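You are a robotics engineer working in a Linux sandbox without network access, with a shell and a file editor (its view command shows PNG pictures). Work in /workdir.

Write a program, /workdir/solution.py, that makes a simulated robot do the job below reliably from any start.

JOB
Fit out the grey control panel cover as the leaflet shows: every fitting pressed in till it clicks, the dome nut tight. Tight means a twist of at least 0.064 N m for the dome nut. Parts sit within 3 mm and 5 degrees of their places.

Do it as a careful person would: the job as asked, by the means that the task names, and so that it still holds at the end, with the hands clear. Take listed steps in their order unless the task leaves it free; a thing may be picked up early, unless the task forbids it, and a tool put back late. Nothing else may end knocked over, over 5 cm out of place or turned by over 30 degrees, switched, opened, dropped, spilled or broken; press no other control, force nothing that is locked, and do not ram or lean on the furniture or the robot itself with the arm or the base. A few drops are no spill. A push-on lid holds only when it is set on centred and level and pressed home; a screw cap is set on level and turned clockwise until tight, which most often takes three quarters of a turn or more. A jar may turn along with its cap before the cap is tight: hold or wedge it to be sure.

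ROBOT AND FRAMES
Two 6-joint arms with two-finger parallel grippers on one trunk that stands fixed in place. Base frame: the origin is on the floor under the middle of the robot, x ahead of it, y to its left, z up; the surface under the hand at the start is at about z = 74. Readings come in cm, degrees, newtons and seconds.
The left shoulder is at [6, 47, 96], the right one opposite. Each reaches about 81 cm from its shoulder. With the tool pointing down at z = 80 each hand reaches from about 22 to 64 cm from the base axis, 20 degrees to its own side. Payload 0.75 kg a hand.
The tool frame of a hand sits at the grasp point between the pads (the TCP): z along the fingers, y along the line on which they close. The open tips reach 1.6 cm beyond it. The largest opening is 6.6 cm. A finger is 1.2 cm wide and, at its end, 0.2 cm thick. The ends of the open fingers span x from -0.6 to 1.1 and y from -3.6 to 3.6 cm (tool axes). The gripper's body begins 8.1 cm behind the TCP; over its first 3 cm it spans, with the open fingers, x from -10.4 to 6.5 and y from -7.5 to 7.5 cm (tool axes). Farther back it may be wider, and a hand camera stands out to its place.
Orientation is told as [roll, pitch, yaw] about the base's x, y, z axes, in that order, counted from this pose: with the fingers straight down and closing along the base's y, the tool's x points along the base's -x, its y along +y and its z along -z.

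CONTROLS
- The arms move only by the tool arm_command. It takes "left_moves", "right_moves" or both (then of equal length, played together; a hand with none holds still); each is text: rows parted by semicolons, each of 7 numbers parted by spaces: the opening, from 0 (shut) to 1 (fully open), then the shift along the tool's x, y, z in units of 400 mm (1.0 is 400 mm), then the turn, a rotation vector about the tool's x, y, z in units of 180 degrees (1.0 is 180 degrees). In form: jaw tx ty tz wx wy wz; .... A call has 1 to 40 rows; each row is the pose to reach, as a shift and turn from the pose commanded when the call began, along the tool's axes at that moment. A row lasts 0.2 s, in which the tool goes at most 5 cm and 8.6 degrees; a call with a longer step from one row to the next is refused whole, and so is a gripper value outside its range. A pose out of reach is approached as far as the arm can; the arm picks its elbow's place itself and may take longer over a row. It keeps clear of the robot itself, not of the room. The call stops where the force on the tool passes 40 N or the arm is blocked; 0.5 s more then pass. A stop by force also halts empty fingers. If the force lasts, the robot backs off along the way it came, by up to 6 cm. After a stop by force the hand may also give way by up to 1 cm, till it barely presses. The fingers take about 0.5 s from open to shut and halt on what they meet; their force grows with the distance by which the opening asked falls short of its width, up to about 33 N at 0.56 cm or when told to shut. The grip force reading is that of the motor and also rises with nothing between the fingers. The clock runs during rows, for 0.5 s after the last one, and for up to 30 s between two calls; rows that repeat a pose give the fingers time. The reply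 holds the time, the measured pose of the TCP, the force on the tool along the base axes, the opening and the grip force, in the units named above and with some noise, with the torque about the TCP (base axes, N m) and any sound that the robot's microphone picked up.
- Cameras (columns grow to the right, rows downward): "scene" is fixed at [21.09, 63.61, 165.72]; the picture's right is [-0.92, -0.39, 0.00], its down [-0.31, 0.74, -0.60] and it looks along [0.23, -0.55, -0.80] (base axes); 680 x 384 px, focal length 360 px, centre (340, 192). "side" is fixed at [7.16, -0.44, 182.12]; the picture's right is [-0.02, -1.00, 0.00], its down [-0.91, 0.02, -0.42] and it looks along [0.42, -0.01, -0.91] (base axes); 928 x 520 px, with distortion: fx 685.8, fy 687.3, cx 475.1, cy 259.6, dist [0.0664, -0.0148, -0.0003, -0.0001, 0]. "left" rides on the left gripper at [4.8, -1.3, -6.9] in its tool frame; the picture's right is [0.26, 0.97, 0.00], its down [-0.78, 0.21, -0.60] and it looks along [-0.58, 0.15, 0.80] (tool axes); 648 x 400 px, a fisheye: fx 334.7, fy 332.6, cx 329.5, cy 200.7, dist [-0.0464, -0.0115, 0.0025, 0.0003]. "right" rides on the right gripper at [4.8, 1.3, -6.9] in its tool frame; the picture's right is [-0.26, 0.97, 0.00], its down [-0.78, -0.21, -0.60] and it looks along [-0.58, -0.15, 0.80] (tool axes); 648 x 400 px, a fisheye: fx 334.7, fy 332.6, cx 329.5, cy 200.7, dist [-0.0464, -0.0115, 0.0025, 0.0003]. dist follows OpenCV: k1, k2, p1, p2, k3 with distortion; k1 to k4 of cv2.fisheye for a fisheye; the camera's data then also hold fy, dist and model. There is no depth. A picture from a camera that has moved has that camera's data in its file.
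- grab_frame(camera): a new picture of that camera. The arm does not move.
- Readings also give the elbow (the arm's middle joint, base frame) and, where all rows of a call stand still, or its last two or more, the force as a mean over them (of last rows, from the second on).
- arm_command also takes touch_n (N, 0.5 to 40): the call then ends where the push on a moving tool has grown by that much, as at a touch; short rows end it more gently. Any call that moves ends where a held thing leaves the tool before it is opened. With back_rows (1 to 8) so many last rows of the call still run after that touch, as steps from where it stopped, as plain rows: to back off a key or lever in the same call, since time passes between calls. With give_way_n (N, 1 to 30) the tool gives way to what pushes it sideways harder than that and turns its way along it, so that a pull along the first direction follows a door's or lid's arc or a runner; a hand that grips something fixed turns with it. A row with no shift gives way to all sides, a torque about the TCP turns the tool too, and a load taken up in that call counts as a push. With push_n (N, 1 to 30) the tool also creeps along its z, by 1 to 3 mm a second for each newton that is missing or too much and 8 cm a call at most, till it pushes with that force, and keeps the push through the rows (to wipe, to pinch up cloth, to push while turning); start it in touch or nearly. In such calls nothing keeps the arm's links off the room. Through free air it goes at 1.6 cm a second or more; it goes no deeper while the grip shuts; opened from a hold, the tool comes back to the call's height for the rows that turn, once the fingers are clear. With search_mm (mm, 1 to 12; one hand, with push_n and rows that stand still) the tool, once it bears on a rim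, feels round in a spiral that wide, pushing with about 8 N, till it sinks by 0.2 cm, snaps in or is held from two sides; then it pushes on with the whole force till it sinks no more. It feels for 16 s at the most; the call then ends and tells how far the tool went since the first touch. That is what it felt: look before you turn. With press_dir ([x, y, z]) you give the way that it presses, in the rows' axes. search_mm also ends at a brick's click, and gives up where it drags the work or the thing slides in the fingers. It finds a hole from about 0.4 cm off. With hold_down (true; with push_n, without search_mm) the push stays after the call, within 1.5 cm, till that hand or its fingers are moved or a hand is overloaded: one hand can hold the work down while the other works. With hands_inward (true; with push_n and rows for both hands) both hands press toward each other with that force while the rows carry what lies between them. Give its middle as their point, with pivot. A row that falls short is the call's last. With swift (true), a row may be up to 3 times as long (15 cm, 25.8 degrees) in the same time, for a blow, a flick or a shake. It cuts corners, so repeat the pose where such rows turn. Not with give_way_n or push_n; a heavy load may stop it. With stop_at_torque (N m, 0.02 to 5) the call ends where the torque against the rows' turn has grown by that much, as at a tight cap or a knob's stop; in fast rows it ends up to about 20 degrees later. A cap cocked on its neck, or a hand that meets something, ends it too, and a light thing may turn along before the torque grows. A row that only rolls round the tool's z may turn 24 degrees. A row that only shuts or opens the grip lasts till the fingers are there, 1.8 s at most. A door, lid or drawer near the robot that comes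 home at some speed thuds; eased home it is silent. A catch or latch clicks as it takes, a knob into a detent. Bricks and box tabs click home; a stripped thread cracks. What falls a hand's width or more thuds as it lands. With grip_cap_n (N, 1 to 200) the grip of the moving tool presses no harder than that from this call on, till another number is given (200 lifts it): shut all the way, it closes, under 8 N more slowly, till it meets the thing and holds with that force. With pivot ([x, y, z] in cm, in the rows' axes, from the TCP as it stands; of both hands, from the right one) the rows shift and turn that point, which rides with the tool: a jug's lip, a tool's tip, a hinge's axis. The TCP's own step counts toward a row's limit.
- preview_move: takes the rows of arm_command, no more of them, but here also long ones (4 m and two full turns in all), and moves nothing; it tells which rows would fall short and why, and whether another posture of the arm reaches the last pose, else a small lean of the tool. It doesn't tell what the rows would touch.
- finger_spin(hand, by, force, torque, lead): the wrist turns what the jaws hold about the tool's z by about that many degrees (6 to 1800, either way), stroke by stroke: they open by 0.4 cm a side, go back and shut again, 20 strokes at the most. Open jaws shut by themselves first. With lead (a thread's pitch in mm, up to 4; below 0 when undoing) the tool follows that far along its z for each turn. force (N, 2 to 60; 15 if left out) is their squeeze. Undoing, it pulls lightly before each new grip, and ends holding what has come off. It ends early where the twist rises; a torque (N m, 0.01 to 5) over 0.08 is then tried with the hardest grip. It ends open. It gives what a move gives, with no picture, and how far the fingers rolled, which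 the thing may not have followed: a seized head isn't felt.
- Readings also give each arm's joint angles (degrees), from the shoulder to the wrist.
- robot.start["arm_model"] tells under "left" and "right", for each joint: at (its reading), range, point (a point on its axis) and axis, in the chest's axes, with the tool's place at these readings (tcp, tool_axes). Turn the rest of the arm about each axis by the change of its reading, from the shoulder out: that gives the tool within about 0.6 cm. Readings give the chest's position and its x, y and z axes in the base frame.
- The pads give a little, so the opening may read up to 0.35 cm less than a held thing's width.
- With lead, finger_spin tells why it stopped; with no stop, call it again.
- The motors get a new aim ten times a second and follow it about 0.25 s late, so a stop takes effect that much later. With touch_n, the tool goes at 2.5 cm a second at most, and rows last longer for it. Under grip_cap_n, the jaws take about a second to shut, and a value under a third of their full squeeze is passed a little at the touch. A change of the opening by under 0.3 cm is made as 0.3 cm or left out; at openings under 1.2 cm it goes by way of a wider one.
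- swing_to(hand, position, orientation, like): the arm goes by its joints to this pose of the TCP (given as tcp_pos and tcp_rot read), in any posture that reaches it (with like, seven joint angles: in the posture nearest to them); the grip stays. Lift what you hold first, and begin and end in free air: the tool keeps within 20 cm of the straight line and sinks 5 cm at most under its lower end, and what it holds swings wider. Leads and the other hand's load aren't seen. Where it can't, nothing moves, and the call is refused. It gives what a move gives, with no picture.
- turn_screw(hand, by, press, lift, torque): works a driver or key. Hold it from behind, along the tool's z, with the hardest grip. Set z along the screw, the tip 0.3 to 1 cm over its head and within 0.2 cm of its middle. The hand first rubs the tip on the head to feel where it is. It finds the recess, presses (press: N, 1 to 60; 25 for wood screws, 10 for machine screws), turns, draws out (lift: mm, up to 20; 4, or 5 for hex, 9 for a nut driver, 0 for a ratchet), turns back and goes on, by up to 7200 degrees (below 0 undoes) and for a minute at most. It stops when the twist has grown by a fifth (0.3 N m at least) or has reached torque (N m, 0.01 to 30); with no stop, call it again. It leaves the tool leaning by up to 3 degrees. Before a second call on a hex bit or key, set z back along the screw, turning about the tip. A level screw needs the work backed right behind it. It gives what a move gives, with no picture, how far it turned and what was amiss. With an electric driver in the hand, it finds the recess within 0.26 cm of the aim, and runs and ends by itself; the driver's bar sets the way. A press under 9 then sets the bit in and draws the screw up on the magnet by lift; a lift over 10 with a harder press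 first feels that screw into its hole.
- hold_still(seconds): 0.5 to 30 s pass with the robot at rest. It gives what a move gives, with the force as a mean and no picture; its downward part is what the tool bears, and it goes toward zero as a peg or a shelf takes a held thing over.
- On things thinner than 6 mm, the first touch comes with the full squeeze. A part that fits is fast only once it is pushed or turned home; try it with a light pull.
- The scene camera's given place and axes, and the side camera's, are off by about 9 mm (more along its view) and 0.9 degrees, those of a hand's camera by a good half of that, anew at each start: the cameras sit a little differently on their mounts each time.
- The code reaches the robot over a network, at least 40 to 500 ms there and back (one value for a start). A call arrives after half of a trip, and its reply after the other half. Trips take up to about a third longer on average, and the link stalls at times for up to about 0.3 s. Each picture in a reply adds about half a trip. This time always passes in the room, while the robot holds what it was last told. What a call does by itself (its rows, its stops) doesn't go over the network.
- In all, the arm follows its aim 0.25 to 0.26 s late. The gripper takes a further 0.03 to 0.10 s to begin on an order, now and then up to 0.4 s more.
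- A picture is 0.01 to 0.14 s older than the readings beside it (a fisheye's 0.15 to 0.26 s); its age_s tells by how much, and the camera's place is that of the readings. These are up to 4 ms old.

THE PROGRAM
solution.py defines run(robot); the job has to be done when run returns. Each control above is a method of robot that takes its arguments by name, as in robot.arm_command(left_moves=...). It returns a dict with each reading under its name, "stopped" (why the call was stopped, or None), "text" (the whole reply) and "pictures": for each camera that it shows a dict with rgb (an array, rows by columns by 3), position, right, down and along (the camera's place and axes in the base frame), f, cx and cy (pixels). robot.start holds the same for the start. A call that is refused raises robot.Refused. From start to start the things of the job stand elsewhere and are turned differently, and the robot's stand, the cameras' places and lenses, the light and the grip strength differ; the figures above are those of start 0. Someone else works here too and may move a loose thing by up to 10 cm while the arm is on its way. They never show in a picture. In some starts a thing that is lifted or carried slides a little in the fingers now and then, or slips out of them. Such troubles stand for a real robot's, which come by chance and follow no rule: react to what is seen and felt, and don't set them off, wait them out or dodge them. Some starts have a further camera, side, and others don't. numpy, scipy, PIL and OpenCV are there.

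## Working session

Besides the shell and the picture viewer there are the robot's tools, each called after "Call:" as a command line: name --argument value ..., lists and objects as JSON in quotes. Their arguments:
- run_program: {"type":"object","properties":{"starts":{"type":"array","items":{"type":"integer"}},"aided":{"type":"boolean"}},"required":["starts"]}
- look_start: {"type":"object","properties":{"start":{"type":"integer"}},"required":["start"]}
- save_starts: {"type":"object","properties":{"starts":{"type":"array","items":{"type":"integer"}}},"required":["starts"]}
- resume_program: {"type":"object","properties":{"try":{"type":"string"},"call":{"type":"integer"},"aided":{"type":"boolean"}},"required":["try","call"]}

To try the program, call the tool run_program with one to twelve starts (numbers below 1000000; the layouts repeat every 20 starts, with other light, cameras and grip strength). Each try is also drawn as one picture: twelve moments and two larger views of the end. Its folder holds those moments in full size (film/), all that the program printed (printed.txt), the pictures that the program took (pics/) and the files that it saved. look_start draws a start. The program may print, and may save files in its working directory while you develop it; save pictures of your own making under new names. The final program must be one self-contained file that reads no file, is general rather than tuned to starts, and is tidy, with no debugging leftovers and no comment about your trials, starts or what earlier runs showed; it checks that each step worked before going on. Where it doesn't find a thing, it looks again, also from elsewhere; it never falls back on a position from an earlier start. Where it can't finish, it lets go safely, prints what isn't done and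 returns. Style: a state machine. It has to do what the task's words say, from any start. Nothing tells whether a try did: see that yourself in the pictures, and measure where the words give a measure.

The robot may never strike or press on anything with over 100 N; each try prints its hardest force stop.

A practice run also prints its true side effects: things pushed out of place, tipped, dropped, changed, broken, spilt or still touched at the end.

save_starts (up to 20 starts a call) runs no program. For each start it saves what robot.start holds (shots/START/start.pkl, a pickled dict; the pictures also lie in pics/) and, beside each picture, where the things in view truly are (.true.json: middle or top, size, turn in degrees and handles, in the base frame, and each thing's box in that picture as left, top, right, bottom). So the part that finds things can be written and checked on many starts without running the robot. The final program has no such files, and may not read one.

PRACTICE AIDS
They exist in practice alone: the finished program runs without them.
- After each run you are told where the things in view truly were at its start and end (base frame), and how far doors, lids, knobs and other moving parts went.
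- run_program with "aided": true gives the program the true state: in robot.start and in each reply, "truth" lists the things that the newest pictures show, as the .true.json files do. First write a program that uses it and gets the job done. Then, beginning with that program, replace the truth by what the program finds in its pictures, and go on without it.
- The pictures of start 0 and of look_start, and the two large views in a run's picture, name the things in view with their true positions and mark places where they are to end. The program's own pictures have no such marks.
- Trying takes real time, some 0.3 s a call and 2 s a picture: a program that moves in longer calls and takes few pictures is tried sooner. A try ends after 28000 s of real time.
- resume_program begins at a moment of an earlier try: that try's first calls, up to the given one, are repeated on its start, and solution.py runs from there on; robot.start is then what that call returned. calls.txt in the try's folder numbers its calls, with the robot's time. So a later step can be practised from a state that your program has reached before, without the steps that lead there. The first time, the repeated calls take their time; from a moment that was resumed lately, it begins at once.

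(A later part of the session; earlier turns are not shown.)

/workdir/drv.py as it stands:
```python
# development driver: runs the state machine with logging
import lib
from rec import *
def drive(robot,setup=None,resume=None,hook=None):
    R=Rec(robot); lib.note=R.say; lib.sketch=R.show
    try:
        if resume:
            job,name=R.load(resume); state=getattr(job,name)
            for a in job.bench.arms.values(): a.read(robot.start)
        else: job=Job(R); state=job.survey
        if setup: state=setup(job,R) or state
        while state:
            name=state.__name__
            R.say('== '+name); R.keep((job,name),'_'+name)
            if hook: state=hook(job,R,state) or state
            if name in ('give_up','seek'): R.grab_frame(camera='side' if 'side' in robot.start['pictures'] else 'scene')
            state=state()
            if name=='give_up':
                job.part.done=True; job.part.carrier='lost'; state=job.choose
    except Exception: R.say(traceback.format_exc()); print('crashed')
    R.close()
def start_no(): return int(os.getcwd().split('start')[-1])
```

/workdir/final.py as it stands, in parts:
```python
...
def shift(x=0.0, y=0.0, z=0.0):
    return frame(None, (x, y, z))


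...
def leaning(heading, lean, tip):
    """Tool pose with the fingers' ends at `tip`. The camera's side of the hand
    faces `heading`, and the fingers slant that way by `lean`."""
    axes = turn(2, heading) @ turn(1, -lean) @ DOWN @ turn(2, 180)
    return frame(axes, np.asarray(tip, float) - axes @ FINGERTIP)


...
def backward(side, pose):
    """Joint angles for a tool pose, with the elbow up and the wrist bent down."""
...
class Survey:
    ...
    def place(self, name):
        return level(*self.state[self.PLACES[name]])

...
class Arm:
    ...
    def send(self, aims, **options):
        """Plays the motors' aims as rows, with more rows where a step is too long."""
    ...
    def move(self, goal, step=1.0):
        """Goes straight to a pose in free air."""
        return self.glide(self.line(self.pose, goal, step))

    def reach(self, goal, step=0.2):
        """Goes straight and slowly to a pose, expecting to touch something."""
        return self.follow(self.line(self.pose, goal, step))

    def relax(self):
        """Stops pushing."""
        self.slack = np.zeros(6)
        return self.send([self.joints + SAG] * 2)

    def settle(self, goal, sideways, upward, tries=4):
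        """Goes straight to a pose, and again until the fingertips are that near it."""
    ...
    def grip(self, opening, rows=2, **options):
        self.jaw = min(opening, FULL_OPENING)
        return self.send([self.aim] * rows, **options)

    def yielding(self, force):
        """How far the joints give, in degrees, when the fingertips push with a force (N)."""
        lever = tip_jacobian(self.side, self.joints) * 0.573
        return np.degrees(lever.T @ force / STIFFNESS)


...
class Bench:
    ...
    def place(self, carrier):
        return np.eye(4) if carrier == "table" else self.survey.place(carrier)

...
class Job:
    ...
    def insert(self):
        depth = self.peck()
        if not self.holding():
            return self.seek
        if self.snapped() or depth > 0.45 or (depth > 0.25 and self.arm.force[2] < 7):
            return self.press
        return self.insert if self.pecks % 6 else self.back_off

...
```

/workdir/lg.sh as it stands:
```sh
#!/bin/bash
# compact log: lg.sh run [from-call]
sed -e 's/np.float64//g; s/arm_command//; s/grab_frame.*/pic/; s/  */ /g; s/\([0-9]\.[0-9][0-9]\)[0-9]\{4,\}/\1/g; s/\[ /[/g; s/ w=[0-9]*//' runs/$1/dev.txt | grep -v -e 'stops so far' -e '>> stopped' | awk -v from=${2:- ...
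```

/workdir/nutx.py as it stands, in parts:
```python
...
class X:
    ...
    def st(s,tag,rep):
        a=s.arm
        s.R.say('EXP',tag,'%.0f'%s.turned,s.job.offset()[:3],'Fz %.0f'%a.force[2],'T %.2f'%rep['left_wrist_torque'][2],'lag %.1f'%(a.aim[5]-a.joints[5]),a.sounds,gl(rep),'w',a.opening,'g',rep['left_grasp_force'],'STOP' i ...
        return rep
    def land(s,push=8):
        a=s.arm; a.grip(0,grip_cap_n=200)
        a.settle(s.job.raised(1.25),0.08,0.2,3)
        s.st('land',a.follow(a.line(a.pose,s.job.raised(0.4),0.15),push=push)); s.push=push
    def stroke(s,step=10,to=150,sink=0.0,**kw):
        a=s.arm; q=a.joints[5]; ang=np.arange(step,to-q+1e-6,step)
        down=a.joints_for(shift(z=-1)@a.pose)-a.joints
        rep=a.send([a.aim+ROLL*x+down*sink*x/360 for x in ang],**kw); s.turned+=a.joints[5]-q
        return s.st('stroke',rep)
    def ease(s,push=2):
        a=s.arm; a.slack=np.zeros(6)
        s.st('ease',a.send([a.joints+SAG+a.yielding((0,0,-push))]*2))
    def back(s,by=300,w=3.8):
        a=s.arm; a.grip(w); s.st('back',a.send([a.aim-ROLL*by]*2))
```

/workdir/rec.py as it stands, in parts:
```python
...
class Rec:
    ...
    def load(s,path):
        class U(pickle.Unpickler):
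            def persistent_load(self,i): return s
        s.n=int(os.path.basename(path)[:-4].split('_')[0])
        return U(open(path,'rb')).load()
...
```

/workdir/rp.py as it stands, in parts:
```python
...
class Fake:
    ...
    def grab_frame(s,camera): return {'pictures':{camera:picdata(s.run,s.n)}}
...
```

```bash
cd /workdir; W=170 ./lg.sh 015_start9 33 48 | grep -v pic; for r in 018 019 020; do echo "-- $r"; grep -h -e EXP -e turned -e regrip -e landed runs/${r}_start3/dev.txt | grep -v == | sed 's/  */ /g; s/np.float64//g' | cut -c1-130 | head -24; done; W=170 ./lg.sh 017_start10 | grep -e turned -e 'regrip \[' -e landed.*\\].*\\[ | tail -12 | head -8
```

```text
#34 t=63.7 {'stop_at_torque': 0.12} l rows 14 p[48.06, 13.67, 82.52] F[-1.46, 0.86, 7.9] w2.41 g33
 turn q5 -98.1 lag 0.29 off [0.05 0.07 0.48] Fz 7.9 T 0.05 w 2.41
#35 t=67.1 {'stop_at_torque': 0.12} l rows 14 p[48.08, 13.65, 82.51] F[-8.4, 6.66, 6.94] w2.41 g33
 turn q5 -37.9 lag 0.09 off [0.09 -0. 0.47] Fz 6.94 T -0.01 w 2.41
#36 t=70.4 {'stop_at_torque': 0.12} l rows 14 p[48.08, 13.62, 82.48] F[-0.14, 0.38, 6.19] w2.41 g33
 turn q5 22.1 lag 0.04 off [0.07 -0.08 0.44] Fz 6.19 T 0.03 w 2.41
#37 t=73.8 {'stop_at_torque': 0.12} l rows 14 p[48.03, 13.61, 82.46] F[-0.84, 0.38, 6.8] w2.41 g33
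 turn q5 82.2 lag -0.03 off [-0.04 -0.09 0.42] Fz 6.8 T 0.06 w 2.41
#38 t=77.1 {'stop_at_torque': 0.12} l rows 14 p[48.01, 13.63, 82.43] F[-1.01, 0.88, 6.88] w2.41 g33
 turn q5 141.9 lag 0.31 off [-0.09 -0.02 0.39] Fz 6.88 T 0.03 w 2.41
#39 t=78.1 l rows 2 p[48.04, 13.61, 82.44] F[8.3, -5.7, 1.1] w2.41 g33
#40 t=79.2 l rows 2 p[48.03, 13.63, 82.5] F[-3.32, 2.78, -1.17] w3.82 g0
 >> heard: snap
 open q5 141.9 lag -0.01 off [-0.07 -0.02 0.46] Fz -1.17 T 0.02 w 3.82
#41 t=87.8 l rows 40 p[48.19, 13.57, 82.69] F[-2.9, 1.9, -0.9] w3.82 g0
 back q5 -157.8 lag -0.37 off [0.13 -0.03 0.65] Fz -0.9 T -0.05 w 3.82
#43 t=89.1 l rows 2 p[48.18, 13.56, 82.69] F[-0.18, 0.18, -0.18] w2.51 g33
 regrip q5 -158.1 lag -0.05 off [0.12 -0.04 0.65] Fz -0.18 T 0.02 w 2.51
#44 t=90.0 l rows 2 p[48.18, 13.55, 82.67] F[3.8, -3.8, 7.4] w2.51 g33
#45 t=94.2 {'stop_at_torque': 0.12} l rows 14 p[48.05, 13.53, 82.63] F[-1.38, 0.85, 5.94] w2.51 g33
 turn q5 -98.2 lag 0.04 off [0.04 -0.08 0.59] Fz 5.94 T 0.01 w 2.51
#46 t=98.0 {'stop_at_torque': 0.12} l rows 14 p[48.01, 13.59, 82.59] F[6.34, -5.14, 10.1] w2.49 g34
 turn q5 -38.3 lag 0.18 off [0.02 -0.06 0.55] Fz 10.1 T 0.04 w 2.49
#47 t=101.3 {'stop_at_torque': 0.12} l rows 14 p[48.03, 13.72, 82.56] F[0.67, -0.33, 7.88] w2.49 g33
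 turn q5 21.6 lag 0.25 off [0.02 0.02 0.52] Fz 7.88 T 0.0 w 2.49
#48 t=105.5 {'stop_at_torque': 0.12} l rows 14 p[48.09, 13.74, 82.55] F[-6.98, 5.65, 3.92] w2.45 g33
 turn q5 81.5 lag 0.36 off [0.02 0.05 0.51] Fz 3.92 T -0.01 w 2.45
-- 018
 landed [ 0.07 -0.03 0.48 -0.06 0.01 -0.07] [-1. -0.2 7.5]
 turned 239 [-0.11 -0.09 0.39] [-2.3 2.1 4.6] [0.14, 0.26, 0.1] 2.62 []
 regrip [-0.09 0.03 0.51] 2.45
 turned 539 [-0.12 -0.05 0.37] [ 3.2 -3.3 5.1] [-0.07, 0.02, 0.04] 2.42 []
 EXP up 2 [ -0.11 -0.06 0.46 0.64 0.64 120.91] [-10.09 7.81 -2.54] [] ([48.2, 14.0, 79.6], -90.0, 0) 2.41
 EXP up 4 [ -0.09 -0.06 0.49 0.63 0.64 120.81] [-6.3 4.94 -4.47] [] ([48.2, 14.0, 79.7], -90.0, 0) 2.41
 EXP up 6 [ -0.08 -0.07 0.53 0.63 0.64 120.81] [-7.4 5.75 -4.61] [] ([48.2, 14.0, 79.7], -90.0, 0) 2.41
 EXP up 8 [ -0.06 -0.13 0.63 0.53 0.58 120.71] [ 5.67 -4.66 -2.94] ['pop'] ([48.2, 13.9, 79.8], -90.0, 0) 2.41
 EXP rest [ -0.06 -0.13 0.65 0.47 0.69 120.71] [ 5.21 -3.98 0.99] ['pop'] ([48.2, 13.9, 79.8], -90.0, 0) 2.41
 EXP down 4 [ -0.08 -0.12 0.58 0.47 0.69 120.71] [ 2.36 -2.58 1.92] ['pop'] ([48.2, 13.9, 79.8], -90.0, 0) 2.41
 EXP down 8 [ -0.09 -0.08 0.51 0.47 0.69 120.71] [ 4.72 -3.37 6.64] ['pop'] ([48.2, 13.9, 79.7], -90.0, 0) 2.41
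 EXP down 12 [ -0.09 -0.08 0.5 0.36 0.63 120.71] [-6.67 5.1 9.36] ['pop'] ([48.2, 13.9, 79.7], -90.0, 0) 2.41
 EXP down 16 [ -0.09 -0.07 0.48 0.36 0.63 120.71] [ 1.14 -0.97 14.52] ['pop'] ([48.2, 13.9, 79.7], -90.0, 0) 2.41
 EXP down 20 [ -0.12 -0.04 0.35 0.37 0.64 121.12] [ 2.26 -1.53 16.93] ['pop'] ([48.1, 14.0, 79.5], -90.0, 0) 2.41
 EXP down 25 [ -0.12 -0.03 0.35 0.42 0.8 121.02] [ 5.64 -4.44 21.66] ['pop'] ([48.1, 14.0, 79.5], -90.0, 0) 2.41
 EXP down 30 [ -0.12 -0.03 0.34 0.42 0.8 121.02] [ 3.98 -2.89 26.44] ['pop'] ([48.1, 14.0, 79.5], -90.0, 0) 2.41
 EXP rest [ -0.07 -0.11 0.57 0.52 0.86 121.01] [-9.43 7.38 0.41] ['pop'] ([48.2, 13.9, 79.8], -90.0, 0) 2.41
 EXP x 2 [ -0.05 -0.12 0.58 0.43 -0.01 120.6 ] [-4.83 -0.08 0.1 ] ['pop'] ([48.2, 13.9, 79.8], -90.0, 0) 2.41
 EXP x 4 [ 0.12 -0.1 0.61 -0.18 -1. 119.71] [-10.66 1. 0.74] ['pop'] ([48.2, 14.0, 79.8], -90.0, 3) 2.41
 EXP x 6 [ 0.31 -0.1 0.62 -0.72 -1.8 119.51] [-3.65 -7.54 0.99] ['pop'] ([48.3, 14.0, 79.9], -90.0, 7) 2.41
 EXP x 8 [ 0.38 -0.11 0.55 -1.32 -2.76 119.12] [-6.55 -9.23 3.9 ] ['pop'] ([48.3, 14.0, 79.9], -90.0, 8) 2.41
 EXP x 10 [ 0.43 -0.13 0.59 -1.56 -3.66 118.42] [-22.97 0.24 1.46] ['pop'] ([48.3, 14.0, 79.9], -90.0, 8) 2.41
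 EXP x 13 [ 6.15 5.88 1.25 -5.54 -9.57 122.94] [-12.14 0.4 -0.66] ['pop'] ([48.2, 14.1, 79.7], -91.0, 0) 0.0
 EXP rest [ 1.11 0.77 0.65 -1.41 -0.42 121.72] [11.78 -5.44 3.37] ['pop'] ([48.0, 13.9, 79.7], -89.0, 5) 0.0
-- 019
 landed [ 0.07 -0.04 0.48 -0.06 0.01 -0.07] [-0.8 -0.3 7.6]
 turned 240 [-0.11 -0.09 0.4 ] [-2.1 2. 4.6] [0.13, 0.28, 0.1] 2.62 []
 EXP +6 [-0.08 -0.13 0.5 ] -7.55 [] ([48.2, 13.9, 79.7], -90.0, 0) 2.59
 EXP +8 [-0.05 -0.15 0.7 ] -6.36 [] ([48.2, 13.9, 79.9], -90.0, 1) 2.59
 EXP +10 [ 0.04 -0.14 0.84] -8.6 [] ([48.3, 13.9, 80.0], -90.0, 1) 2.59
 EXP +13 [ 0.04 -0.15 0.91] -9.23 [] ([48.3, 13.9, 80.1], -90.0, 1) 2.59
 EXP -10 [-0.06 -0.09 0.38] 6.98 [] ([48.2, 13.9, 79.6], -90.0, 0) 2.59
 EXP -20 [-0.04 -0.09 0.37] 19.58 [] ([48.2, 13.9, 79.6], -90.0, 0) 2.59
 EXP -26 [-0.04 -0.08 0.36] 24.48 [] ([48.2, 13.9, 79.6], -90.0, 0) 2.59
 EXP ease [-0.06 -0.1 0.36] 3.01 [] ([48.2, 13.9, 79.6], -90.0, 0) 2.59
 EXP open [-0.05 -0.1 0.33] 1.08 [] ([48.2, 13.9, 79.6], -90.0, 0) 3.79
 EXP wait [-0.09 -0.08 0.29] 0.57 [] ([48.2, 13.9, 79.6], -90.0, 0) 3.79
 EXP shut [-0.09 -0.09 0.28] 1.67 [] ([48.2, 13.9, 79.6], -90.0, 0) 2.59
-- 020
 landed [ 0.07 -0.04 0.48 -0.15 0.07 -0.07] [-0.5 -0.3 8. ]
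 turned 239 [-0.11 -0.09 0.39] [-2.6 2.3 4.5] [0.14, 0.21, 0.09] 2.62 []
 regrip [-0.04 0.02 0.54] 2.44
 turned 539 [-0.11 -0.07 0.39] [ 4.5 -3.6 4.7] [0.05, 0.2, 0.01] 2.42 []
 EXP +4 [-0.07 -0.14 0.65] -2.37 ['pop'] ([48.2, 13.9, 79.8], -90.0, 0) 2.41
 EXP +6 [-0.07 -0.14 0.68] -3.25 ['pop'] ([48.2, 13.9, 79.8], -90.0, 1) 2.41
 EXP +8 [-0.06 -0.13 0.77] -5.1 ['pop'] ([48.2, 13.9, 79.9], -90.0, 1) 2.41
 EXP +10 [-0.06 -0.14 0.81] -7.05 ['pop'] ([48.2, 13.9, 80.0], -90.0, 1) 2.41
 regrip [ 0.16 -0.03 1.07] 2.51
 turned 838 [-0.11 -0.05 0.89] [-3.1 2.9 2.7] [0.13, 0.27, 0.02] 2.47 ['pop']
 EXP -10 [-0.12 -0.02 0.85] 4.1 ['pop'] ([48.1, 13.9, 79.7], -91.0, 3) 2.47
 EXP -20 [-0.12 -0.01 0.75] 14.78 ['pop'] ([48.1, 14.0, 79.6], -90.0, 3) 2.47
 EXP -26 [-0.14 0.01 0.57] 19.21 ['pop'] ([48.0, 14.0, 79.5], -90.0, 0) 2.44
 EXP ease [-0.15 -0.01 0.58] 0.57 ['pop'] ([48.0, 14.0, 79.6], -90.0, 0) 2.44
 EXP open [-0.11 0.06 0.58] -1.98 ['pop'] ([48.0, 14.0, 79.5], -90.0, 0) 3.84
 EXP wait [-0.08 0.07 0.62] -2.03 ['pop'] ([48.0, 14.0, 79.5], -90.0, 0) 3.84
 EXP shut [-0.1 0.03 0.64] -0.32 ['pop'] ([48.0, 14.0, 79.6], -90.0, 1) 2.44
 EXP lift [ 0.06 -0.01 1.35] -6.9 ['pop'] ([48.1, 14.0, 80.3], -90.0, 1) 2.44
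 EXP lower [0. 0.04 0.78] -0.2 ['pop'] ([48.1, 14.0, 79.7], -90.0, 1) 2.44
 EXP -10 [-0. 0.05 0.77] 7.59 ['pop'] ([48.1, 14.0, 79.7], -90.0, 1) 2.42
 EXP -20 [0.01 0.07 0.68] 17.04 ['pop'] ([48.1, 14.0, 79.6], -90.0, 1) 2.42
 EXP -26 [-0.04 0.05 0.59] 20.28 ['pop'] ([48.0, 14.0, 79.5], -90.0, 0) 2.42
 EXP lift [ 0.02 -0.02 2.46] -7.2 ['pop'] ([48.1, 14.0, 81.4], -90.0, 0) 2.42
 EXP lower [-0.01 -0.02 0.71] 5.2 ['pop'] ([48.1, 14.0, 79.7], -90.0, 0) 2.42
 regrip [0.43 -0.4 1.08] 2.54
 turned 539 [0.34 -0.37 1.06] [-5.7 6.2 2. ] [-0.24, -0.21, 0.01] 2.54 []
 regrip [0.41 -0.48 1.15] 2.54
 turned 838 [0.18 -0.5 1.07] [1.6 -0.8 4.3] [0.04, 0.29, 0.05] 2.45 []
 regrip [0.17 -0.6 1.14] 2.42
 turned 1138 [-0.1 -0.66 1.07] [3.3 -3.6 8.5] [0.23, 0.19, -0.01] 2.42 []
 regrip [-0.12 -0.73 1.25] 2.45
 turned 1438 [-0.18 -0.89 1.15] [6.8 -6.2 6. ] [0.0, 0.17, 0.09] 2.45 []
```

```bash
cd /workdir; cat > solution.py <<'EOF'
import sys; sys.path.insert(0,'/workdir')
from nutx import *
def exp(job,R):
    x=X(job,R); a=job.arm
    x.land(8); x.stroke(sink=.15); x.ease(3)
    for k in range(2):
        x.back(); x.st('span',a.grip(2.5))
        while a.joints[5]<135 and not a.sounds:
            x.stroke(10,a.joints[5]+20.1)
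        if a.sounds: break
    R.grab_frame(camera='left')
    if a.sounds:
        x.st('open',a.grip(4.5))
        a.move(shift(z=2.5)@a.pose)
        g=[p for p in job.bench.parts if p.kind=='gland'][0]
        seat=job.bench.place('cover')@g.seat
        goal=min((seat@leaning(h,0,(0,0,1.0)) for h in (45,135,225,315)),key=lambda p:abs(backward('left',p)[5]))
        a.jaw=2.9; a.move(shift(z=2.5)@goal); R.grab_frame(camera='left'); a.settle(shift(z=.5)@goal,.06,.1,3); x.st('on',a.reach(goal)); rest=a.aim
        R.grab_frame(camera='left')
        for f in (8,16,24,30):
            x.st('press %d'%f,a.send([rest+a.yielding((0,0,-f))]*3))
            if a.sounds[-1]=='snap': break
        x.st('rest',a.send([rest]*2)); x.st('up',a.move(shift(z=2.5)@goal))
    return lambda: None
def run(robot): drive(robot,setup=exp,resume='/workdir/runs/017_start3/st/352_start_nut.pkl')
EOF
```

```text
(no output)
```

Call:
resume_program --try "017_start3" --call 352 --aided true

```text
start 3: the program ran to its end; ended at 781 s after 43 calls; force stops 0; side effects: cv nut is still touched; picture: runs/023_start3/film.png
truly, at the start (base frame, cm): stop collar middle [55.8, -36.5, 76.2], turned -83.0 degrees; display bezel middle [59.7, 42.8, 76.2], turned -92.0 degrees; vent grille middle [59.3, 32.3, 76.2], turned -92.0 degrees; vent grille middle [62.3, -23.4, 76.2], turned -83.0 degrees; lamp lens middle [55.2, -22.8, 76.4], turned -83.0 degrees; lamp lens middle [52.3, 31.0, 76.4], turned -92.0 degrees; lamp lens middle [52.5, 36.5, 76.4], turned -92.0 degrees; push key middle [47.0, 32.2, 76.2], turned -92.0 degrees; push key middle [50.1, -24.4, 76.2], turned -83.0 degrees; rubber grommet middle [52.7, 43.5, 76.2], turned -92.0 degrees; rubber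 grommet middle [55.9, -28.7, 76.2], turned -83.0 degrees; cable gland middle [46.8, 38.7, 76.5], turned -92.0 degrees; push rivet middle [42.0, 31.9, 76.0], turned -92.0 degrees; push rivet middle [42.0, 36.9, 76.0], turned -92.0 degrees; push rivet middle [45.0, -24.5, 76.0], turned -83.0 degrees; push rivet middle [45.6, -29.4, 76.0], turned -83.0 degrees
truly, at the end (base frame, cm): stop collar middle [48.1, -4.0, 79.3], turned -88.0 degrees; display bezel middle [58.8, 5.0, 79.2], turned -90.0 degrees; vent grille middle [58.8, 14.5, 79.2], turned -89.0 degrees; vent grille middle [58.7, -4.5, 79.2], turned -90.0 degrees; lamp lens middle [52.8, 9.5, 79.4], turned -31.0 degrees; lamp lens middle [52.8, 5.0, 79.4], turned -109.0 degrees; lamp lens middle [52.8, 0.5, 79.4], turned -130.0 degrees; push key middle [47.2, 7.6, 79.2], turned -89.0 degrees; push key middle [47.2, 2.4, 79.2], turned -90.0 degrees; rubber grommet middle [53.4, 18.5, 79.3], turned -118.0 degrees; rubber grommet middle [53.3, -8.5, 79.3], turned -73.0 degrees; cable gland middle [48.2, 14.0, 79.6], turned -90.0 degrees; push rivet middle [61.2, 19.8, 79.1], turned -99.0 degrees; push rivet middle [45.6, 19.8, 79.1], turned -110.0 degrees; push rivet middle [61.1, -9.8, 79.1], turned -59.0 degrees; push rivet middle [45.5, -9.8, 79.1], turned -60.0 degrees
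```

```bash
cd /workdir; grep -h -e EXP -e Error runs/023_start3/dev.txt | sed 's/  */ /g'
```

```text
 EXP land 0 [ 0.08 -0.03 0.49] Fz 16 T 0.07 lag 0.0 [] (79.6, -90.0, 0) w 2.59 g 28.0 
 EXP stroke 240 [-0.05 -0.1 0.4 ] Fz 12 T 0.06 lag 0.4 [] (79.6, -90.0, 0) w 2.59 g 27.7 
 EXP ease 240 [-0.07 -0.11 0.41] Fz -2 T 0.07 lag -0.2 [] (79.6, -90.0, 0) w 2.59 g 27.1 
 EXP back 240 [0.07 0.08 0.44] Fz 0 T -0.04 lag -0.1 [] (79.6, -90.0, 0) w 3.79 g 0.1 
 EXP span 240 [-0.02 -0.03 0.41] Fz 1 T -0.01 lag -0.3 [] (79.6, -90.0, 0) w 2.51 g 0.6 
 EXP stroke 259 [-0. -0.06 0.43] Fz 0 T 0.04 lag 0.2 [] (79.6, -90.0, 0) w 2.52 g 1.2 
 EXP stroke 279 [ 0.02 -0.17 0.4 ] Fz 3 T -0.02 lag 0.2 [] (79.6, -90.0, 0) w 2.54 g 1.4 
 EXP stroke 299 [-0.1 -0.44 0.4 ] Fz -2 T 0.02 lag 0.2 [] (79.6, -90.0, 0) w 2.58 g 2.4 
 EXP stroke 319 [-0.07 -0.28 0.39] Fz 1 T 0.01 lag 0.1 [] (79.6, -90.0, 0) w 2.58 g 2.6 
 EXP stroke 339 [ 0.11 -0.1 0.39] Fz 2 T 0.07 lag 0.1 [] (79.6, -90.0, 0) w 2.54 g 2.2 
 EXP stroke 359 [ 0.25 -0.11 0.42] Fz -1 T 0.06 lag 0.1 [] (79.6, -90.0, 0) w 2.51 g 0.1 
 EXP stroke 379 [ 0.25 -0.2 0.43] Fz -1 T 0.05 lag 0.2 [] (79.6, -90.0, 0) w 2.52 g 0.6 
 EXP stroke 399 [ 0.22 -0.28 0.43] Fz -1 T 0.02 lag 0.2 [] (79.6, -90.0, 0) w 2.52 g 1.2 
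 EXP stroke 419 [ 0.16 -0.35 0.43] Fz -1 T 0.04 lag 0.2 [] (79.6, -90.0, 0) w 2.53 g 1.0 
 EXP stroke 439 [ 0.08 -0.37 0.44] Fz 0 T 0.06 lag 0.4 [] (79.6, -90.0, 0) w 2.54 g 1.6 
 EXP stroke 459 [-0.02 -0.4 0.43] Fz 0 T 0.01 lag 0.1 [] (79.6, -90.0, 0) w 2.54 g 1.8 
 EXP stroke 479 [-0.13 -0.37 0.43] Fz 1 T 0.04 lag 0.0 [] (79.6, -90.0, 0) w 2.56 g 2.1 
 EXP stroke 499 [-0.14 -0.27 0.34] Fz -0 T 0.03 lag -0.1 [] (79.6, -90.0, 0) w 2.52 g 1.0 
 EXP stroke 519 [-0.15 -0.2 0.37] Fz 1 T 0.03 lag 0.2 [] (79.6, -90.0, 0) w 2.53 g 1.0 
 EXP stroke 539 [-0.14 -0.1 0.37] Fz 0 T 0.02 lag 0.3 [] (79.6, -90.0, 0) w 2.51 g 1.1 
 EXP back 539 [0.06 0.09 0.38] Fz 1 T 0.00 lag -0.2 [] (79.6, -90.0, 0) w 3.82 g 0.0 
 EXP span 539 [-0.06 -0.03 0.39] Fz 1 T 0.02 lag -0.2 [] (79.6, -90.0, 0) w 2.66 g 4.5 
 EXP stroke 559 [-0.01 -0.02 0.38] Fz 0 T 0.00 lag 0.2 [] (79.6, -90.0, 0) w 2.66 g 4.0 
 EXP stroke 578 [ 0.04 -0.03 0.4 ] Fz 0 T 0.01 lag 0.4 [] (79.6, -90.0, 0) w 2.66 g 4.2 
 EXP stroke 599 [ 0.06 -0.03 0.39] Fz -0 T 0.05 lag 0.3 [] (79.6, -90.0, 0) w 2.66 g 4.5 
 EXP stroke 619 [ 0.11 -0.04 0.28] Fz 5 T 0.08 lag 0.2 [] (79.6, -90.0, 0) w 2.68 g 4.8 
 EXP stroke 639 [ 0.12 -0.07 0.26] Fz 2 T 0.03 lag 0.1 [] (79.6, -90.0, 0) w 2.66 g 4.2 
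 EXP stroke 659 [ 0.16 -0.13 0.26] Fz 2 T 0.06 lag 0.2 [] (79.6, -90.0, 0) w 2.66 g 3.9 
 EXP stroke 679 [ 0.16 -0.17 0.25] Fz 1 T 0.06 lag 0.2 [] (79.6, -90.0, 0) w 2.66 g 4.1 
 EXP stroke 699 [ 0.13 -0.22 0.25] Fz 1 T 0.05 lag 0.3 [] (79.6, -90.0, 0) w 2.66 g 4.2 
 EXP stroke 719 [ 0.11 -0.24 0.24] Fz 0 T 0.09 lag 0.4 [] (79.6, -90.0, 0) w 2.66 g 4.5 
 EXP stroke 738 [ 0.06 -0.26 0.23] Fz -0 T 0.07 lag 0.4 [] (79.6, -90.0, 0) w 2.66 g 4.1 
 EXP stroke 759 [ 0.01 -0.26 0.22] Fz 0 T 0.06 lag 0.2 [] (79.6, -90.0, 0) w 2.66 g 4.4 
 EXP stroke 778 [-0.06 -0.23 0.24] Fz -0 T 0.04 lag 0.4 [] (79.6, -90.0, 0) w 2.66 g 3.8 
 EXP stroke 799 [-0.11 -0.19 0.22] Fz 0 T 0.05 lag 0.3 [] (79.6, -90.0, 0) w 2.66 g 4.3 
 EXP stroke 819 [-0.15 -0.12 0.22] Fz -0 T 0.02 lag 0.3 [] (79.6, -90.0, 0) w 2.66 g 4.3 
 EXP stroke 839 [-0.17 -0.04 0.21] Fz 1 T 0.07 lag 0.3 [] (79.6, -90.0, 0) w 2.66 g 4.2 
```

```bash
cd /workdir; cat >> nutx.py <<'EOF'
    def pull(s):
        a=s.arm; a.relax(); rest=a.aim
        for f in (4,6,8,10,13):
            s.st('pull %d'%f,a.send([rest+a.yielding((0,0,f))]*3))
            if a.sounds: break
        a.send([rest]*2); a.relax()
    def corners(s):
        a,job,R=s.arm,s.job,s.R
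        s.st('open',a.grip(4.5))
        a.move(shift(z=2.5)@a.pose)
        g=[p for p in job.bench.parts if p.kind=='gland'][0]
        seat=job.bench.place('cover')@g.seat
        goal=min((seat@leaning(h,0,(0,0,1.0)) for h in (45,135,225,315)),key=lambda p:abs(backward('left',p)[5]-90))
        a.jaw=2.85; a.move(shift(z=2.5)@goal); R.grab_frame(camera='left'); a.settle(shift(z=.6)@goal,.06,.1,3); s.st('on',a.reach(goal)); rest=a.aim
        R.grab_frame(camera='left')
        for f in (8,16,24,30):
            s.st('press %d'%f,a.send([rest+a.yielding((0,0,-f))]*3))
            if a.sounds[-1]=='snap': break
        s.st('rest',a.send([rest]*2)); s.st('up',a.move(shift(z=2.5)@goal))
EOF
cat > solution.py <<'EOF'
import sys; sys.path.insert(0,'/workdir')
from nutx import *
def exp(job,R):
    x=X(job,R); a=job.arm
    x.land(8); x.stroke(sink=.15); x.ease(3)
    for k in range(2):
        x.back(); x.st('shut',a.grip(0)); a.send([a.aim+a.yielding((0,0,-f)) for f in (6,12,15)])
        x.stroke(sink=.15); x.pull()
        if a.sounds: break
    if a.sounds: x.corners()
    return lambda: None
def run(robot): drive(robot,setup=exp,resume='/workdir/runs/017_start3/st/352_start_nut.pkl')
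EOF
```

```text
(no output)
```

Call:
resume_program --try "017_start3" --call 352 --aided true

```text
start 3: the program ran to its end; ended at 810 s after 43 calls; force stops 0; side effects: none; picture: runs/024_start3/film.png
truly, at the start (base frame, cm): stop collar middle [55.8, -36.5, 76.2], turned -83.0 degrees; display bezel middle [59.7, 42.8, 76.2], turned -92.0 degrees; vent grille middle [59.3, 32.3, 76.2], turned -92.0 degrees; vent grille middle [62.3, -23.4, 76.2], turned -83.0 degrees; lamp lens middle [55.2, -22.8, 76.4], turned -83.0 degrees; lamp lens middle [52.3, 31.0, 76.4], turned -92.0 degrees; lamp lens middle [52.5, 36.5, 76.4], turned -92.0 degrees; push key middle [47.0, 32.2, 76.2], turned -92.0 degrees; push key middle [50.1, -24.4, 76.2], turned -83.0 degrees; rubber grommet middle [52.7, 43.5, 76.2], turned -92.0 degrees; rubber grommet middle [55.9, -28.7, 76.2], turned -83.0 degrees; cable gland middle [46.8, 38.7, 76.5], turned -92.0 degrees; push rivet middle [42.0, 31.9, 76.0], turned -92.0 degrees; push rivet middle [42.0, 36.9, 76.0], turned -92.0 degrees; push rivet middle [45.0, -24.5, 76.0], turned -83.0 degrees; push rivet middle [45.6, -29.4, 76.0], turned -83.0 degrees
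truly, at the end (base frame, cm): stop collar middle [48.1, -3.9, 79.2], turned -88.0 degrees; display bezel middle [58.7, 5.1, 79.2], turned -90.0 degrees; vent grille middle [58.6, 14.6, 79.2], turned -89.0 degrees; vent grille middle [58.7, -4.4, 79.2], turned -90.0 degrees; lamp lens middle [52.6, 9.5, 79.4], turned -30.0 degrees; lamp lens middle [52.7, 5.0, 79.4], turned -109.0 degrees; lamp lens middle [52.7, 0.5, 79.4], turned -130.0 degrees; push key middle [47.0, 7.6, 79.2], turned -89.0 degrees; push key middle [47.1, 2.4, 79.2], turned -90.0 degrees; rubber grommet middle [53.2, 18.5, 79.3], turned -118.0 degrees; rubber grommet middle [53.3, -8.5, 79.3], turned -73.0 degrees; cable gland middle [48.0, 14.0, 79.6], turned -90.0 degrees; push rivet middle [61.0, 19.9, 79.1], turned -99.0 degrees; push rivet middle [45.4, 19.8, 79.1], turned -110.0 degrees; push rivet middle [61.1, -9.7, 79.1], turned -59.0 degrees; push rivet middle [45.5, -9.8, 79.1], turned -60.0 degrees
```

```bash
cd /workdir; grep -h -e EXP -e Error runs/024_start3/dev.txt | sed 's/  */ /g'
```

```text
 EXP land 0 [ 0.08 -0.03 0.48] Fz 17 T 0.06 lag 0.0 [] (79.6, -90.0, 0) w 2.59 g 28.0 
 EXP stroke 239 [-0.06 -0.1 0.39] Fz 12 T 0.06 lag 0.5 [] (79.6, -90.0, 0) w 2.59 g 27.7 
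 EXP ease 239 [-0.11 -0.09 0.4 ] Fz -1 T 0.07 lag -0.3 [] (79.6, -90.0, 0) w 2.59 g 27.1 
 EXP back 239 [0.04 0.09 0.43] Fz 0 T -0.03 lag -0.3 [] (79.6, -90.0, 0) w 3.79 g 0.1 
 EXP shut 239 [-0.08 -0.04 0.41] Fz 1 T -0.03 lag 0.0 [] (79.6, -90.0, 0) w 2.41 g 28.2 
 EXP stroke 539 [-0.06 -0.09 0.3 ] Fz 16 T 0.01 lag 0.2 [] (79.6, -90.0, 0) w 2.4 g 27.9 
 EXP pull 4 539 [-0.02 -0.1 0.45] Fz -6 T 0.03 lag -0.2 [] (79.7, -90.0, 0) w 2.4 g 27.8 
 EXP pull 6 539 [-0.01 -0.1 0.47] Fz -6 T 0.01 lag -0.2 [] (79.8, -90.0, 0) w 2.4 g 28.1 
 EXP pull 8 539 [-0. -0.11 0.5 ] Fz -7 T -0.02 lag -0.2 [] (79.8, -90.0, 0) w 2.4 g 27.5 
 EXP pull 10 539 [-0. -0.14 0.57] Fz -7 T 0.01 lag -0.2 [] (79.9, -90.0, 1) w 2.4 g 27.8 
 EXP pull 13 539 [ 0.01 -0.15 0.6 ] Fz -8 T 0.03 lag -0.2 [] (79.9, -90.0, 1) w 2.4 g 28.1 
 EXP back 539 [0.24 0.04 0.71] Fz -1 T -0.02 lag -0.4 [] (79.6, -90.0, 0) w 3.8 g 0.0 
 EXP shut 539 [ 0.11 -0.12 0.72] Fz -0 T -0.02 lag -0.0 ['pop'] (79.6, -90.0, 1) w 2.52 g 28.5 
 EXP stroke 838 [ 0.07 -0.03 0.53] Fz 11 T 0.12 lag 0.6 ['pop'] (79.5, -91.0, 0) w 2.51 g 27.9 
 EXP pull 4 838 [ 0.08 -0.06 0.55] Fz -5 T 0.04 lag -0.3 ['pop'] (79.6, -91.0, 0) w 2.51 g 27.8 
 EXP open 838 [ 0.13 -0.09 0.7 ] Fz -1 T 0.01 lag 0.0 ['pop'] (79.7, -90.0, 0) w 4.51 g 0.0 
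 EXP on 838 [-0.34 -0.31 -0.05] Fz 6 T 0.02 lag -0.4 ['pop'] (79.7, -90.0, 0) w 2.81 g 0.0 
 EXP press 8 838 [-0.28 -0.33 -0.09] Fz 15 T 0.02 lag -0.1 ['pop'] (79.7, -90.0, 0) w 2.81 g 0.2 
 EXP press 16 838 [-0.3 -0.33 -0.18] Fz 22 T 0.02 lag -0.1 ['pop', 'snap'] (79.6, -90.0, 0) w 2.81 g 0.0 
 EXP rest 838 [-0.31 -0.34 -0.17] Fz 7 T 0.03 lag 0.2 ['pop', 'snap'] (79.6, -90.0, 0) w 2.81 g 0.1 
 EXP up 838 [-0.37 -0.3 2.4 ] Fz -7 T 0.01 lag 0.3 ['pop', 'snap'] (79.6, -90.0, 0) w 2.81 g 0.1 
```

```bash
cd /workdir; for r in 017_start3 017_start10; do W=150 ./lg.sh $r | grep -A14 "PLAN nut" | grep -e part -e opening -e '^#.*pic' -e miss| head -8; done; ls runs/017_start3/ov | tail -22 | head -8;  ls runs/017_start10/ov | awk -F_ '$1>335 && $1<356'; grep -h "for 2.38" runs/*/dev.txt
```

```text
#344 t=699.3 pic
 part 0.72 off [0.01 -0.08 -0. 0.1 0.04 -0.21]
 miss [-0.02 0.06 0.2 -0.62 -0.05 0.45]
 opening 2.62 for 2.38
#410 t=843.3 pic
 part 0.84 off [-0.01 -0. -0. -0.02 -0.16 -0.32]
 miss [-0.05 0.02 -0.25 0.05 0.3 0.26]
 opening 2.5 for 2.38
#345 t=796.0 pic
 part 0.67 off [0.05 -0.1 -0.01 -0.01 0.06 -0.33]
 miss [-0.29 -0.09 0.08 -0.53 -0.2 0.68]
 opening 2.6 for 2.38
#397 t=926.3 pic
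 part 0.95 off [0.03 -0.06 0.01 -0.03 -0.07 -0.5 ]
 miss [0.02 0.05 0.4 -0.08 -0.44 0.21]
 opening 2.54 for 2.38
351_cover.jpg
351_held.jpg
407_cover.jpg
407_seated.jpg
410_cover.jpg
410_part.jpg
415_cover.jpg
415_held.jpg
345_left.jpg
345_part.jpg
351_cover.jpg
351_held.jpg
    opening 2.49 for 2.38
    opening 2.45 for 2.38
    opening 2.45 for 2.38
    opening 2.6 for 2.38
    opening 2.62 for 2.38
    opening 2.6 for 2.38
    opening 2.6 for 2.38
    opening 2.62 for 2.38
    opening 2.62 for 2.38
    opening 2.6 for 2.38
    opening 2.54 for 2.38
    opening 2.62 for 2.38
    opening 2.5 for 2.38
```

```bash
cd /workdir; ls runs/017_start3/pics | grep left.png | tail -9 | tr '\n' ' '; python3 - <<'EOF'
import cv2,numpy as np
a=[cv2.imread(f)[60:460,300:800] for f in ('runs/017_start3/ov/344_part.jpg','runs/017_start10/ov/345_part.jpg','runs/017_start3/ov/351_held.jpg','runs/017_start10/ov/351_held.jpg')]
cv2.imwrite('v/a.png',cv2.resize(np.vstack([np.hstack(a[:2]),np.hstack(a[2:])]),None,fx=1.3,fy=1.3,interpolation=cv2.INTER_CUBIC))
EOF
```

```text
368_left.png 376_left.png 393_left.png 400_left.png 459_left.png 462_left.png 467_left.png 527_left.png 533_left.png 
```

View /workdir/v/a.png

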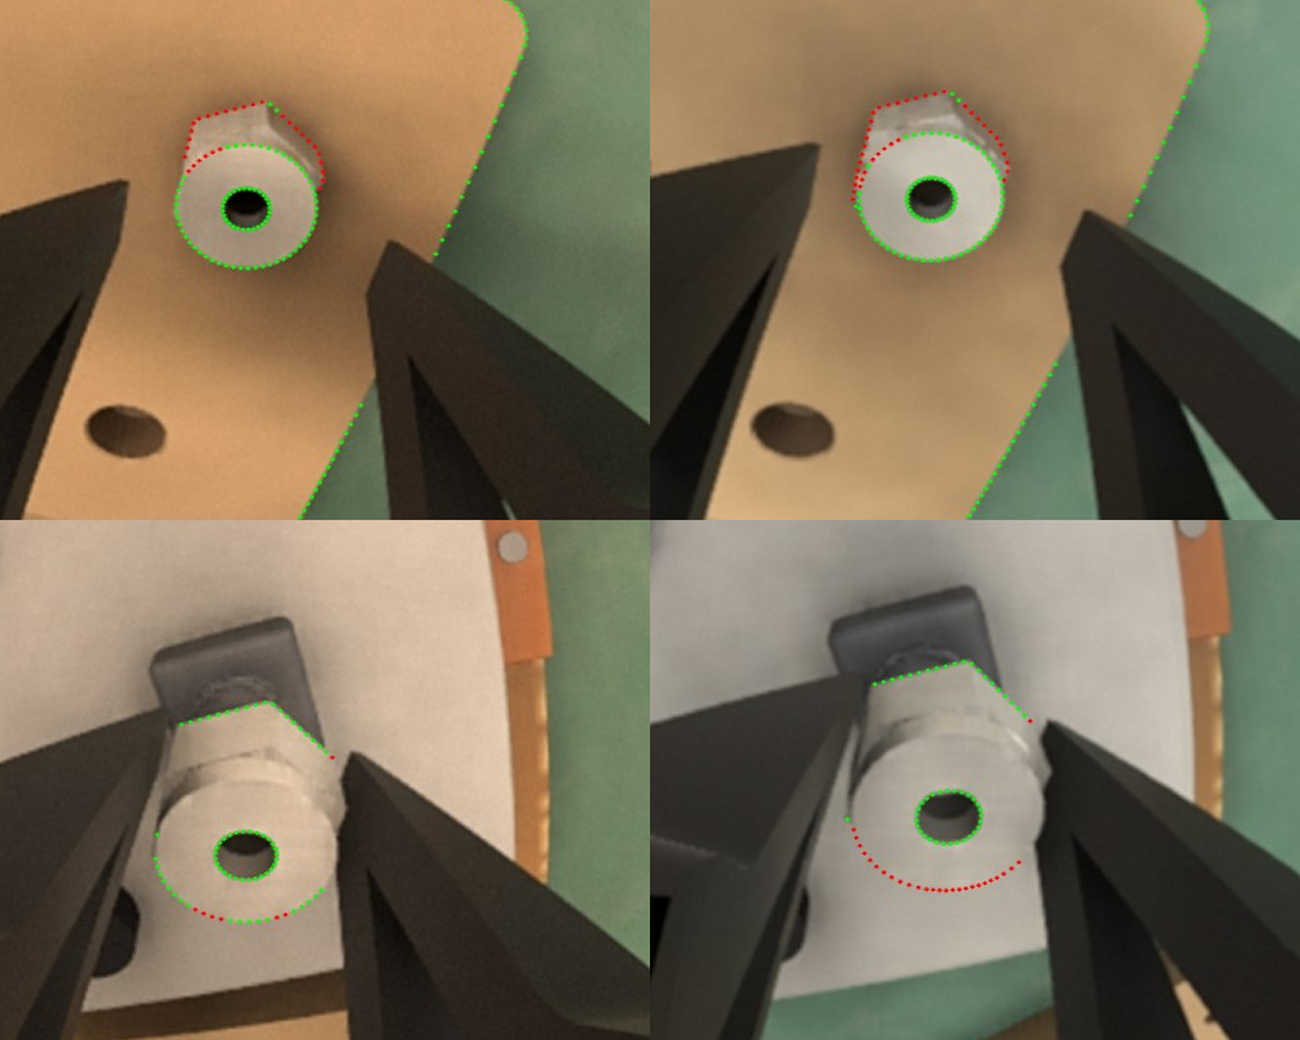

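```bash
cd /workdir; grep -h -A25 "PLAN nut" runs/*/dev.txt | grep -e "PLAN nut" -e "for 2.38" | cut -c1-60 | paste - - | sort | uniq -c; python3 - <<'EOF'
import pickle
s=pickle.load(open('shots/0/start.pkl','rb'))
print([j['range'] for j in s['arm_model']['left']['joints']] if 'joints' in s['arm_model']['left'] else s['arm_model']['left'])
EOF
cat > solution.py <<'EOF'
import sys; sys.path.insert(0,'/workdir')
from nutx import *
def exp(job,R):
    x=X(job,R); a=job.arm
    x.land(6); x.ease(2); R.grab_frame(camera='left')
    a.grip(3.8); R.grab_frame(camera='left')
    for k in range(9):
        a.grip(3.8); a.send([a.aim-ROLL*7.5]*2)
        x.st('shut %.1f'%(7.5*(k+1)),a.grip(0,grip_cap_n=5))
    x.st('hard',a.grip(0,grip_cap_n=200))
    a.send([a.aim+a.yielding((0,0,-f)) for f in (6,12,15)])
    x.stroke(sink=.15); x.pull()
    return lambda: None
def run(robot): drive(robot,setup=exp,resume='/workdir/runs/017_start3/st/352_start_nut.pkl')
EOF
```

```text
      1     PLAN nut left 0.1 Grasp(heading=180, lean=0, tip=(0, 0, 	    PLAN nut left 0.1 Grasp(heading=120, lean=0, tip=(0, 0, 
      1     PLAN nut left 0.1 Grasp(heading=180, lean=0, tip=array([	    PLAN nut left 0.1 Grasp(heading=180, lean=0, tip=array([
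      1     PLAN nut left 0.1 Grasp(heading=180, lean=0, tip=array([	    opening 2.6 for 2.38
      1     PLAN nut left 0.2 Grasp(heading=180, lean=0, tip=array([	    opening 2.62 for 2.38
      1     opening 2.45 for 2.38	    PLAN nut left 0.1 Grasp(heading=120, lean=0, tip=array([
      1     opening 2.45 for 2.38	    PLAN nut left 0.1 Grasp(heading=180, lean=0, tip=array([
      1     opening 2.49 for 2.38	    PLAN nut left 0.1 Grasp(heading=120, lean=0, tip=array([
      1     opening 2.5 for 2.38	
      1     opening 2.54 for 2.38	    PLAN nut left 0.1 Grasp(heading=180, lean=0, tip=array([
      1     opening 2.6 for 2.38	    PLAN nut None inf None 
      1     opening 2.6 for 2.38	    PLAN nut left 0.1 Grasp(heading=120, lean=0, tip=array([
      1     opening 2.6 for 2.38	    PLAN nut left 0.2 Grasp(heading=180, lean=0, tip=array([
      1     opening 2.62 for 2.38	    PLAN nut left 0.1 Grasp(heading=120, lean=0, tip=array([
      2     opening 2.62 for 2.38	    PLAN nut left 0.2 Grasp(heading=180, lean=0, tip=array([
{'at': [62.47, 30.17, 0.0, 45.13, 0.02, 105.75, 62.16], 'range': [[-175.0, 175.0], [-104.0, 70.0], [0.0, 0.0], [2.0, 178.0], [-175.0, 175.0], [-105.0, 126.0], [-175.0, 175.0]], 'point': [[6.0, 47.0, -4.81], [6.0, 47.0, 0.0], [6.0, 47.0, 0.0], [15.35, 29.06, 22.94], [24.29, 11.91, 28.01], [28.76, 3.33, 30.55], [28.67, 3.5, 20.08]], 'axis': [[0.0, 0.0, -1.0], [0.8868, 0.4622, 0.0], [0.0, 0.0, 0.0], [0.8868, 0.4622, 0.0], [-0.4471, 0.8578, -0.2536], [0.8868, 0.4621, -0.0004], [0.0089, -0.0162, 0.9998]], 'slides': [False, False, False, False, False, False, False], 'tcp': [28.59, 3.65, 10.58], 'tool_axes': [[-1.0, 0.0047, 0.0082], [0.0049, 0.9999, 0.0162], [-0.0081, 0.0162, -0.9998]]}
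```

Call:
resume_program --try "017_start3" --call 352 --aided true

```text
start 3: the program ran to its end; ended at 793 s after 46 calls; force stops 0; side effects: cv nut is still touched; picture: runs/025_start3/film.png
truly, at the start (base frame, cm): stop collar middle [55.8, -36.5, 76.2], turned -83.0 degrees; display bezel middle [59.7, 42.8, 76.2], turned -92.0 degrees; vent grille middle [59.3, 32.3, 76.2], turned -92.0 degrees; vent grille middle [62.3, -23.4, 76.2], turned -83.0 degrees; lamp lens middle [55.2, -22.8, 76.4], turned -83.0 degrees; lamp lens middle [52.3, 31.0, 76.4], turned -92.0 degrees; lamp lens middle [52.5, 36.5, 76.4], turned -92.0 degrees; push key middle [47.0, 32.2, 76.2], turned -92.0 degrees; push key middle [50.1, -24.4, 76.2], turned -83.0 degrees; rubber grommet middle [52.7, 43.5, 76.2], turned -92.0 degrees; rubber grommet middle [55.9, -28.7, 76.2], turned -83.0 degrees; cable gland middle [46.8, 38.7, 76.5], turned -92.0 degrees; push rivet middle [42.0, 31.9, 76.0], turned -92.0 degrees; push rivet middle [42.0, 36.9, 76.0], turned -92.0 degrees; push rivet middle [45.0, -24.5, 76.0], turned -83.0 degrees; push rivet middle [45.6, -29.4, 76.0], turned -83.0 degrees
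truly, at the end (base frame, cm): stop collar middle [48.2, -4.1, 79.3], turned -88.0 degrees; display bezel middle [58.8, 4.9, 79.2], turned -90.0 degrees; vent grille middle [58.8, 14.4, 79.2], turned -89.0 degrees; vent grille middle [58.8, -4.6, 79.2], turned -90.0 degrees; lamp lens middle [52.8, 9.4, 79.5], turned -30.0 degrees; lamp lens middle [52.8, 4.9, 79.5], turned -109.0 degrees; lamp lens middle [52.8, 0.4, 79.5], turned -130.0 degrees; push key middle [47.2, 7.5, 79.3], turned -89.0 degrees; push key middle [47.2, 2.3, 79.3], turned -90.0 degrees; rubber grommet middle [53.4, 18.4, 79.3], turned -118.0 degrees; rubber grommet middle [53.4, -8.6, 79.3], turned -73.0 degrees; cable gland middle [48.2, 13.9, 79.6], turned -90.0 degrees; push rivet middle [61.2, 19.7, 79.1], turned -99.0 degrees; push rivet middle [45.6, 19.7, 79.2], turned -110.0 degrees; push rivet middle [61.2, -9.9, 79.1], turned -59.0 degrees; push rivet middle [45.6, -9.9, 79.2], turned -60.0 degrees
```

```bash
cd /workdir; grep -h -e EXP -e Error runs/025_start3/dev.txt | sed 's/  */ /g'
```

```text
 EXP land 0 [ 0.07 -0.03 0.49] Fz 12 T 0.05 lag 0.0 [] (79.6, -90.0, 0) w 2.59 g 28.0 
 EXP ease 0 [ 0.06 -0.04 0.5 ] Fz -1 T -0.01 lag 0.0 [] (79.6, -90.0, 0) w 2.59 g 27.2 
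 EXP shut 7.5 0 [ 0.05 -0.05 0.57] Fz -0 T -0.01 lag -0.3 [] (79.6, -90.0, 0) w 2.62 g 6.1 
 EXP shut 15.0 0 [ 0.04 -0.06 0.6 ] Fz 1 T 0.00 lag -0.2 [] (79.6, -90.0, 0) w 2.53 g 5.5 
 EXP shut 22.5 0 [ 0.02 -0.07 0.63] Fz 1 T 0.00 lag -0.3 [] (79.6, -90.0, 0) w 2.47 g 4.7 
 EXP shut 30.0 0 [-0.02 -0.07 0.62] Fz 1 T 0.00 lag -0.2 [] (79.6, -90.0, 0) w 2.51 g 6.0 
 EXP shut 37.5 0 [-0.02 -0.07 0.61] Fz 1 T 0.00 lag -0.2 [] (79.6, -90.0, 0) w 2.58 g 7.0 
 EXP shut 45.0 0 [-0.04 -0.07 0.62] Fz 0 T 0.02 lag -0.3 [] (79.6, -90.0, 0) w 2.66 g 5.6 
 EXP shut 52.5 0 [-0.05 -0.06 0.63] Fz -0 T -0.02 lag -0.2 [] (79.6, -90.0, 0) w 2.62 g 5.6 
 EXP shut 60.0 0 [-0.05 -0.06 0.63] Fz 1 T -0.02 lag -0.2 [] (79.6, -90.0, 0) w 2.53 g 6.0 
 EXP shut 67.5 0 [-0.02 -0.15 0.55] Fz 1 T 0.03 lag 0.0 [] (79.6, -90.0, 0) w 2.46 g 6.9 
 EXP hard 0 [-0.1 -0.09 0.55] Fz 0 T 0.03 lag -0.0 [] (79.6, -90.0, 0) w 2.41 g 26.5 
 EXP stroke 309 [ 0. -0.06 0.42] Fz 13 T 0.05 lag 0.6 [] (79.6, -90.0, 0) w 2.41 g 26.3 
 EXP pull 4 309 [ 0.1 -0.12 0.66] Fz -6 T 0.01 lag -0.1 [] (79.8, -90.0, 0) w 2.4 g 26.4 
 EXP pull 6 309 [ 0.1 -0.13 0.68] Fz -5 T -0.02 lag -0.2 [] (79.8, -90.0, 1) w 2.41 g 26.3 
 EXP pull 8 309 [ 0.09 -0.14 0.61] Fz -6 T 0.02 lag -0.2 [] (79.8, -90.0, 0) w 2.41 g 26.7 
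 EXP pull 10 309 [ 0.1 -0.14 0.68] Fz -9 T 0.01 lag -0.2 [] (79.8, -90.0, 1) w 2.41 g 26.6 
 EXP pull 13 309 [ 0.09 -0.15 0.73] Fz -10 T 0.03 lag -0.1 [] (79.9, -90.0, 1) w 2.41 g 26.7 
```

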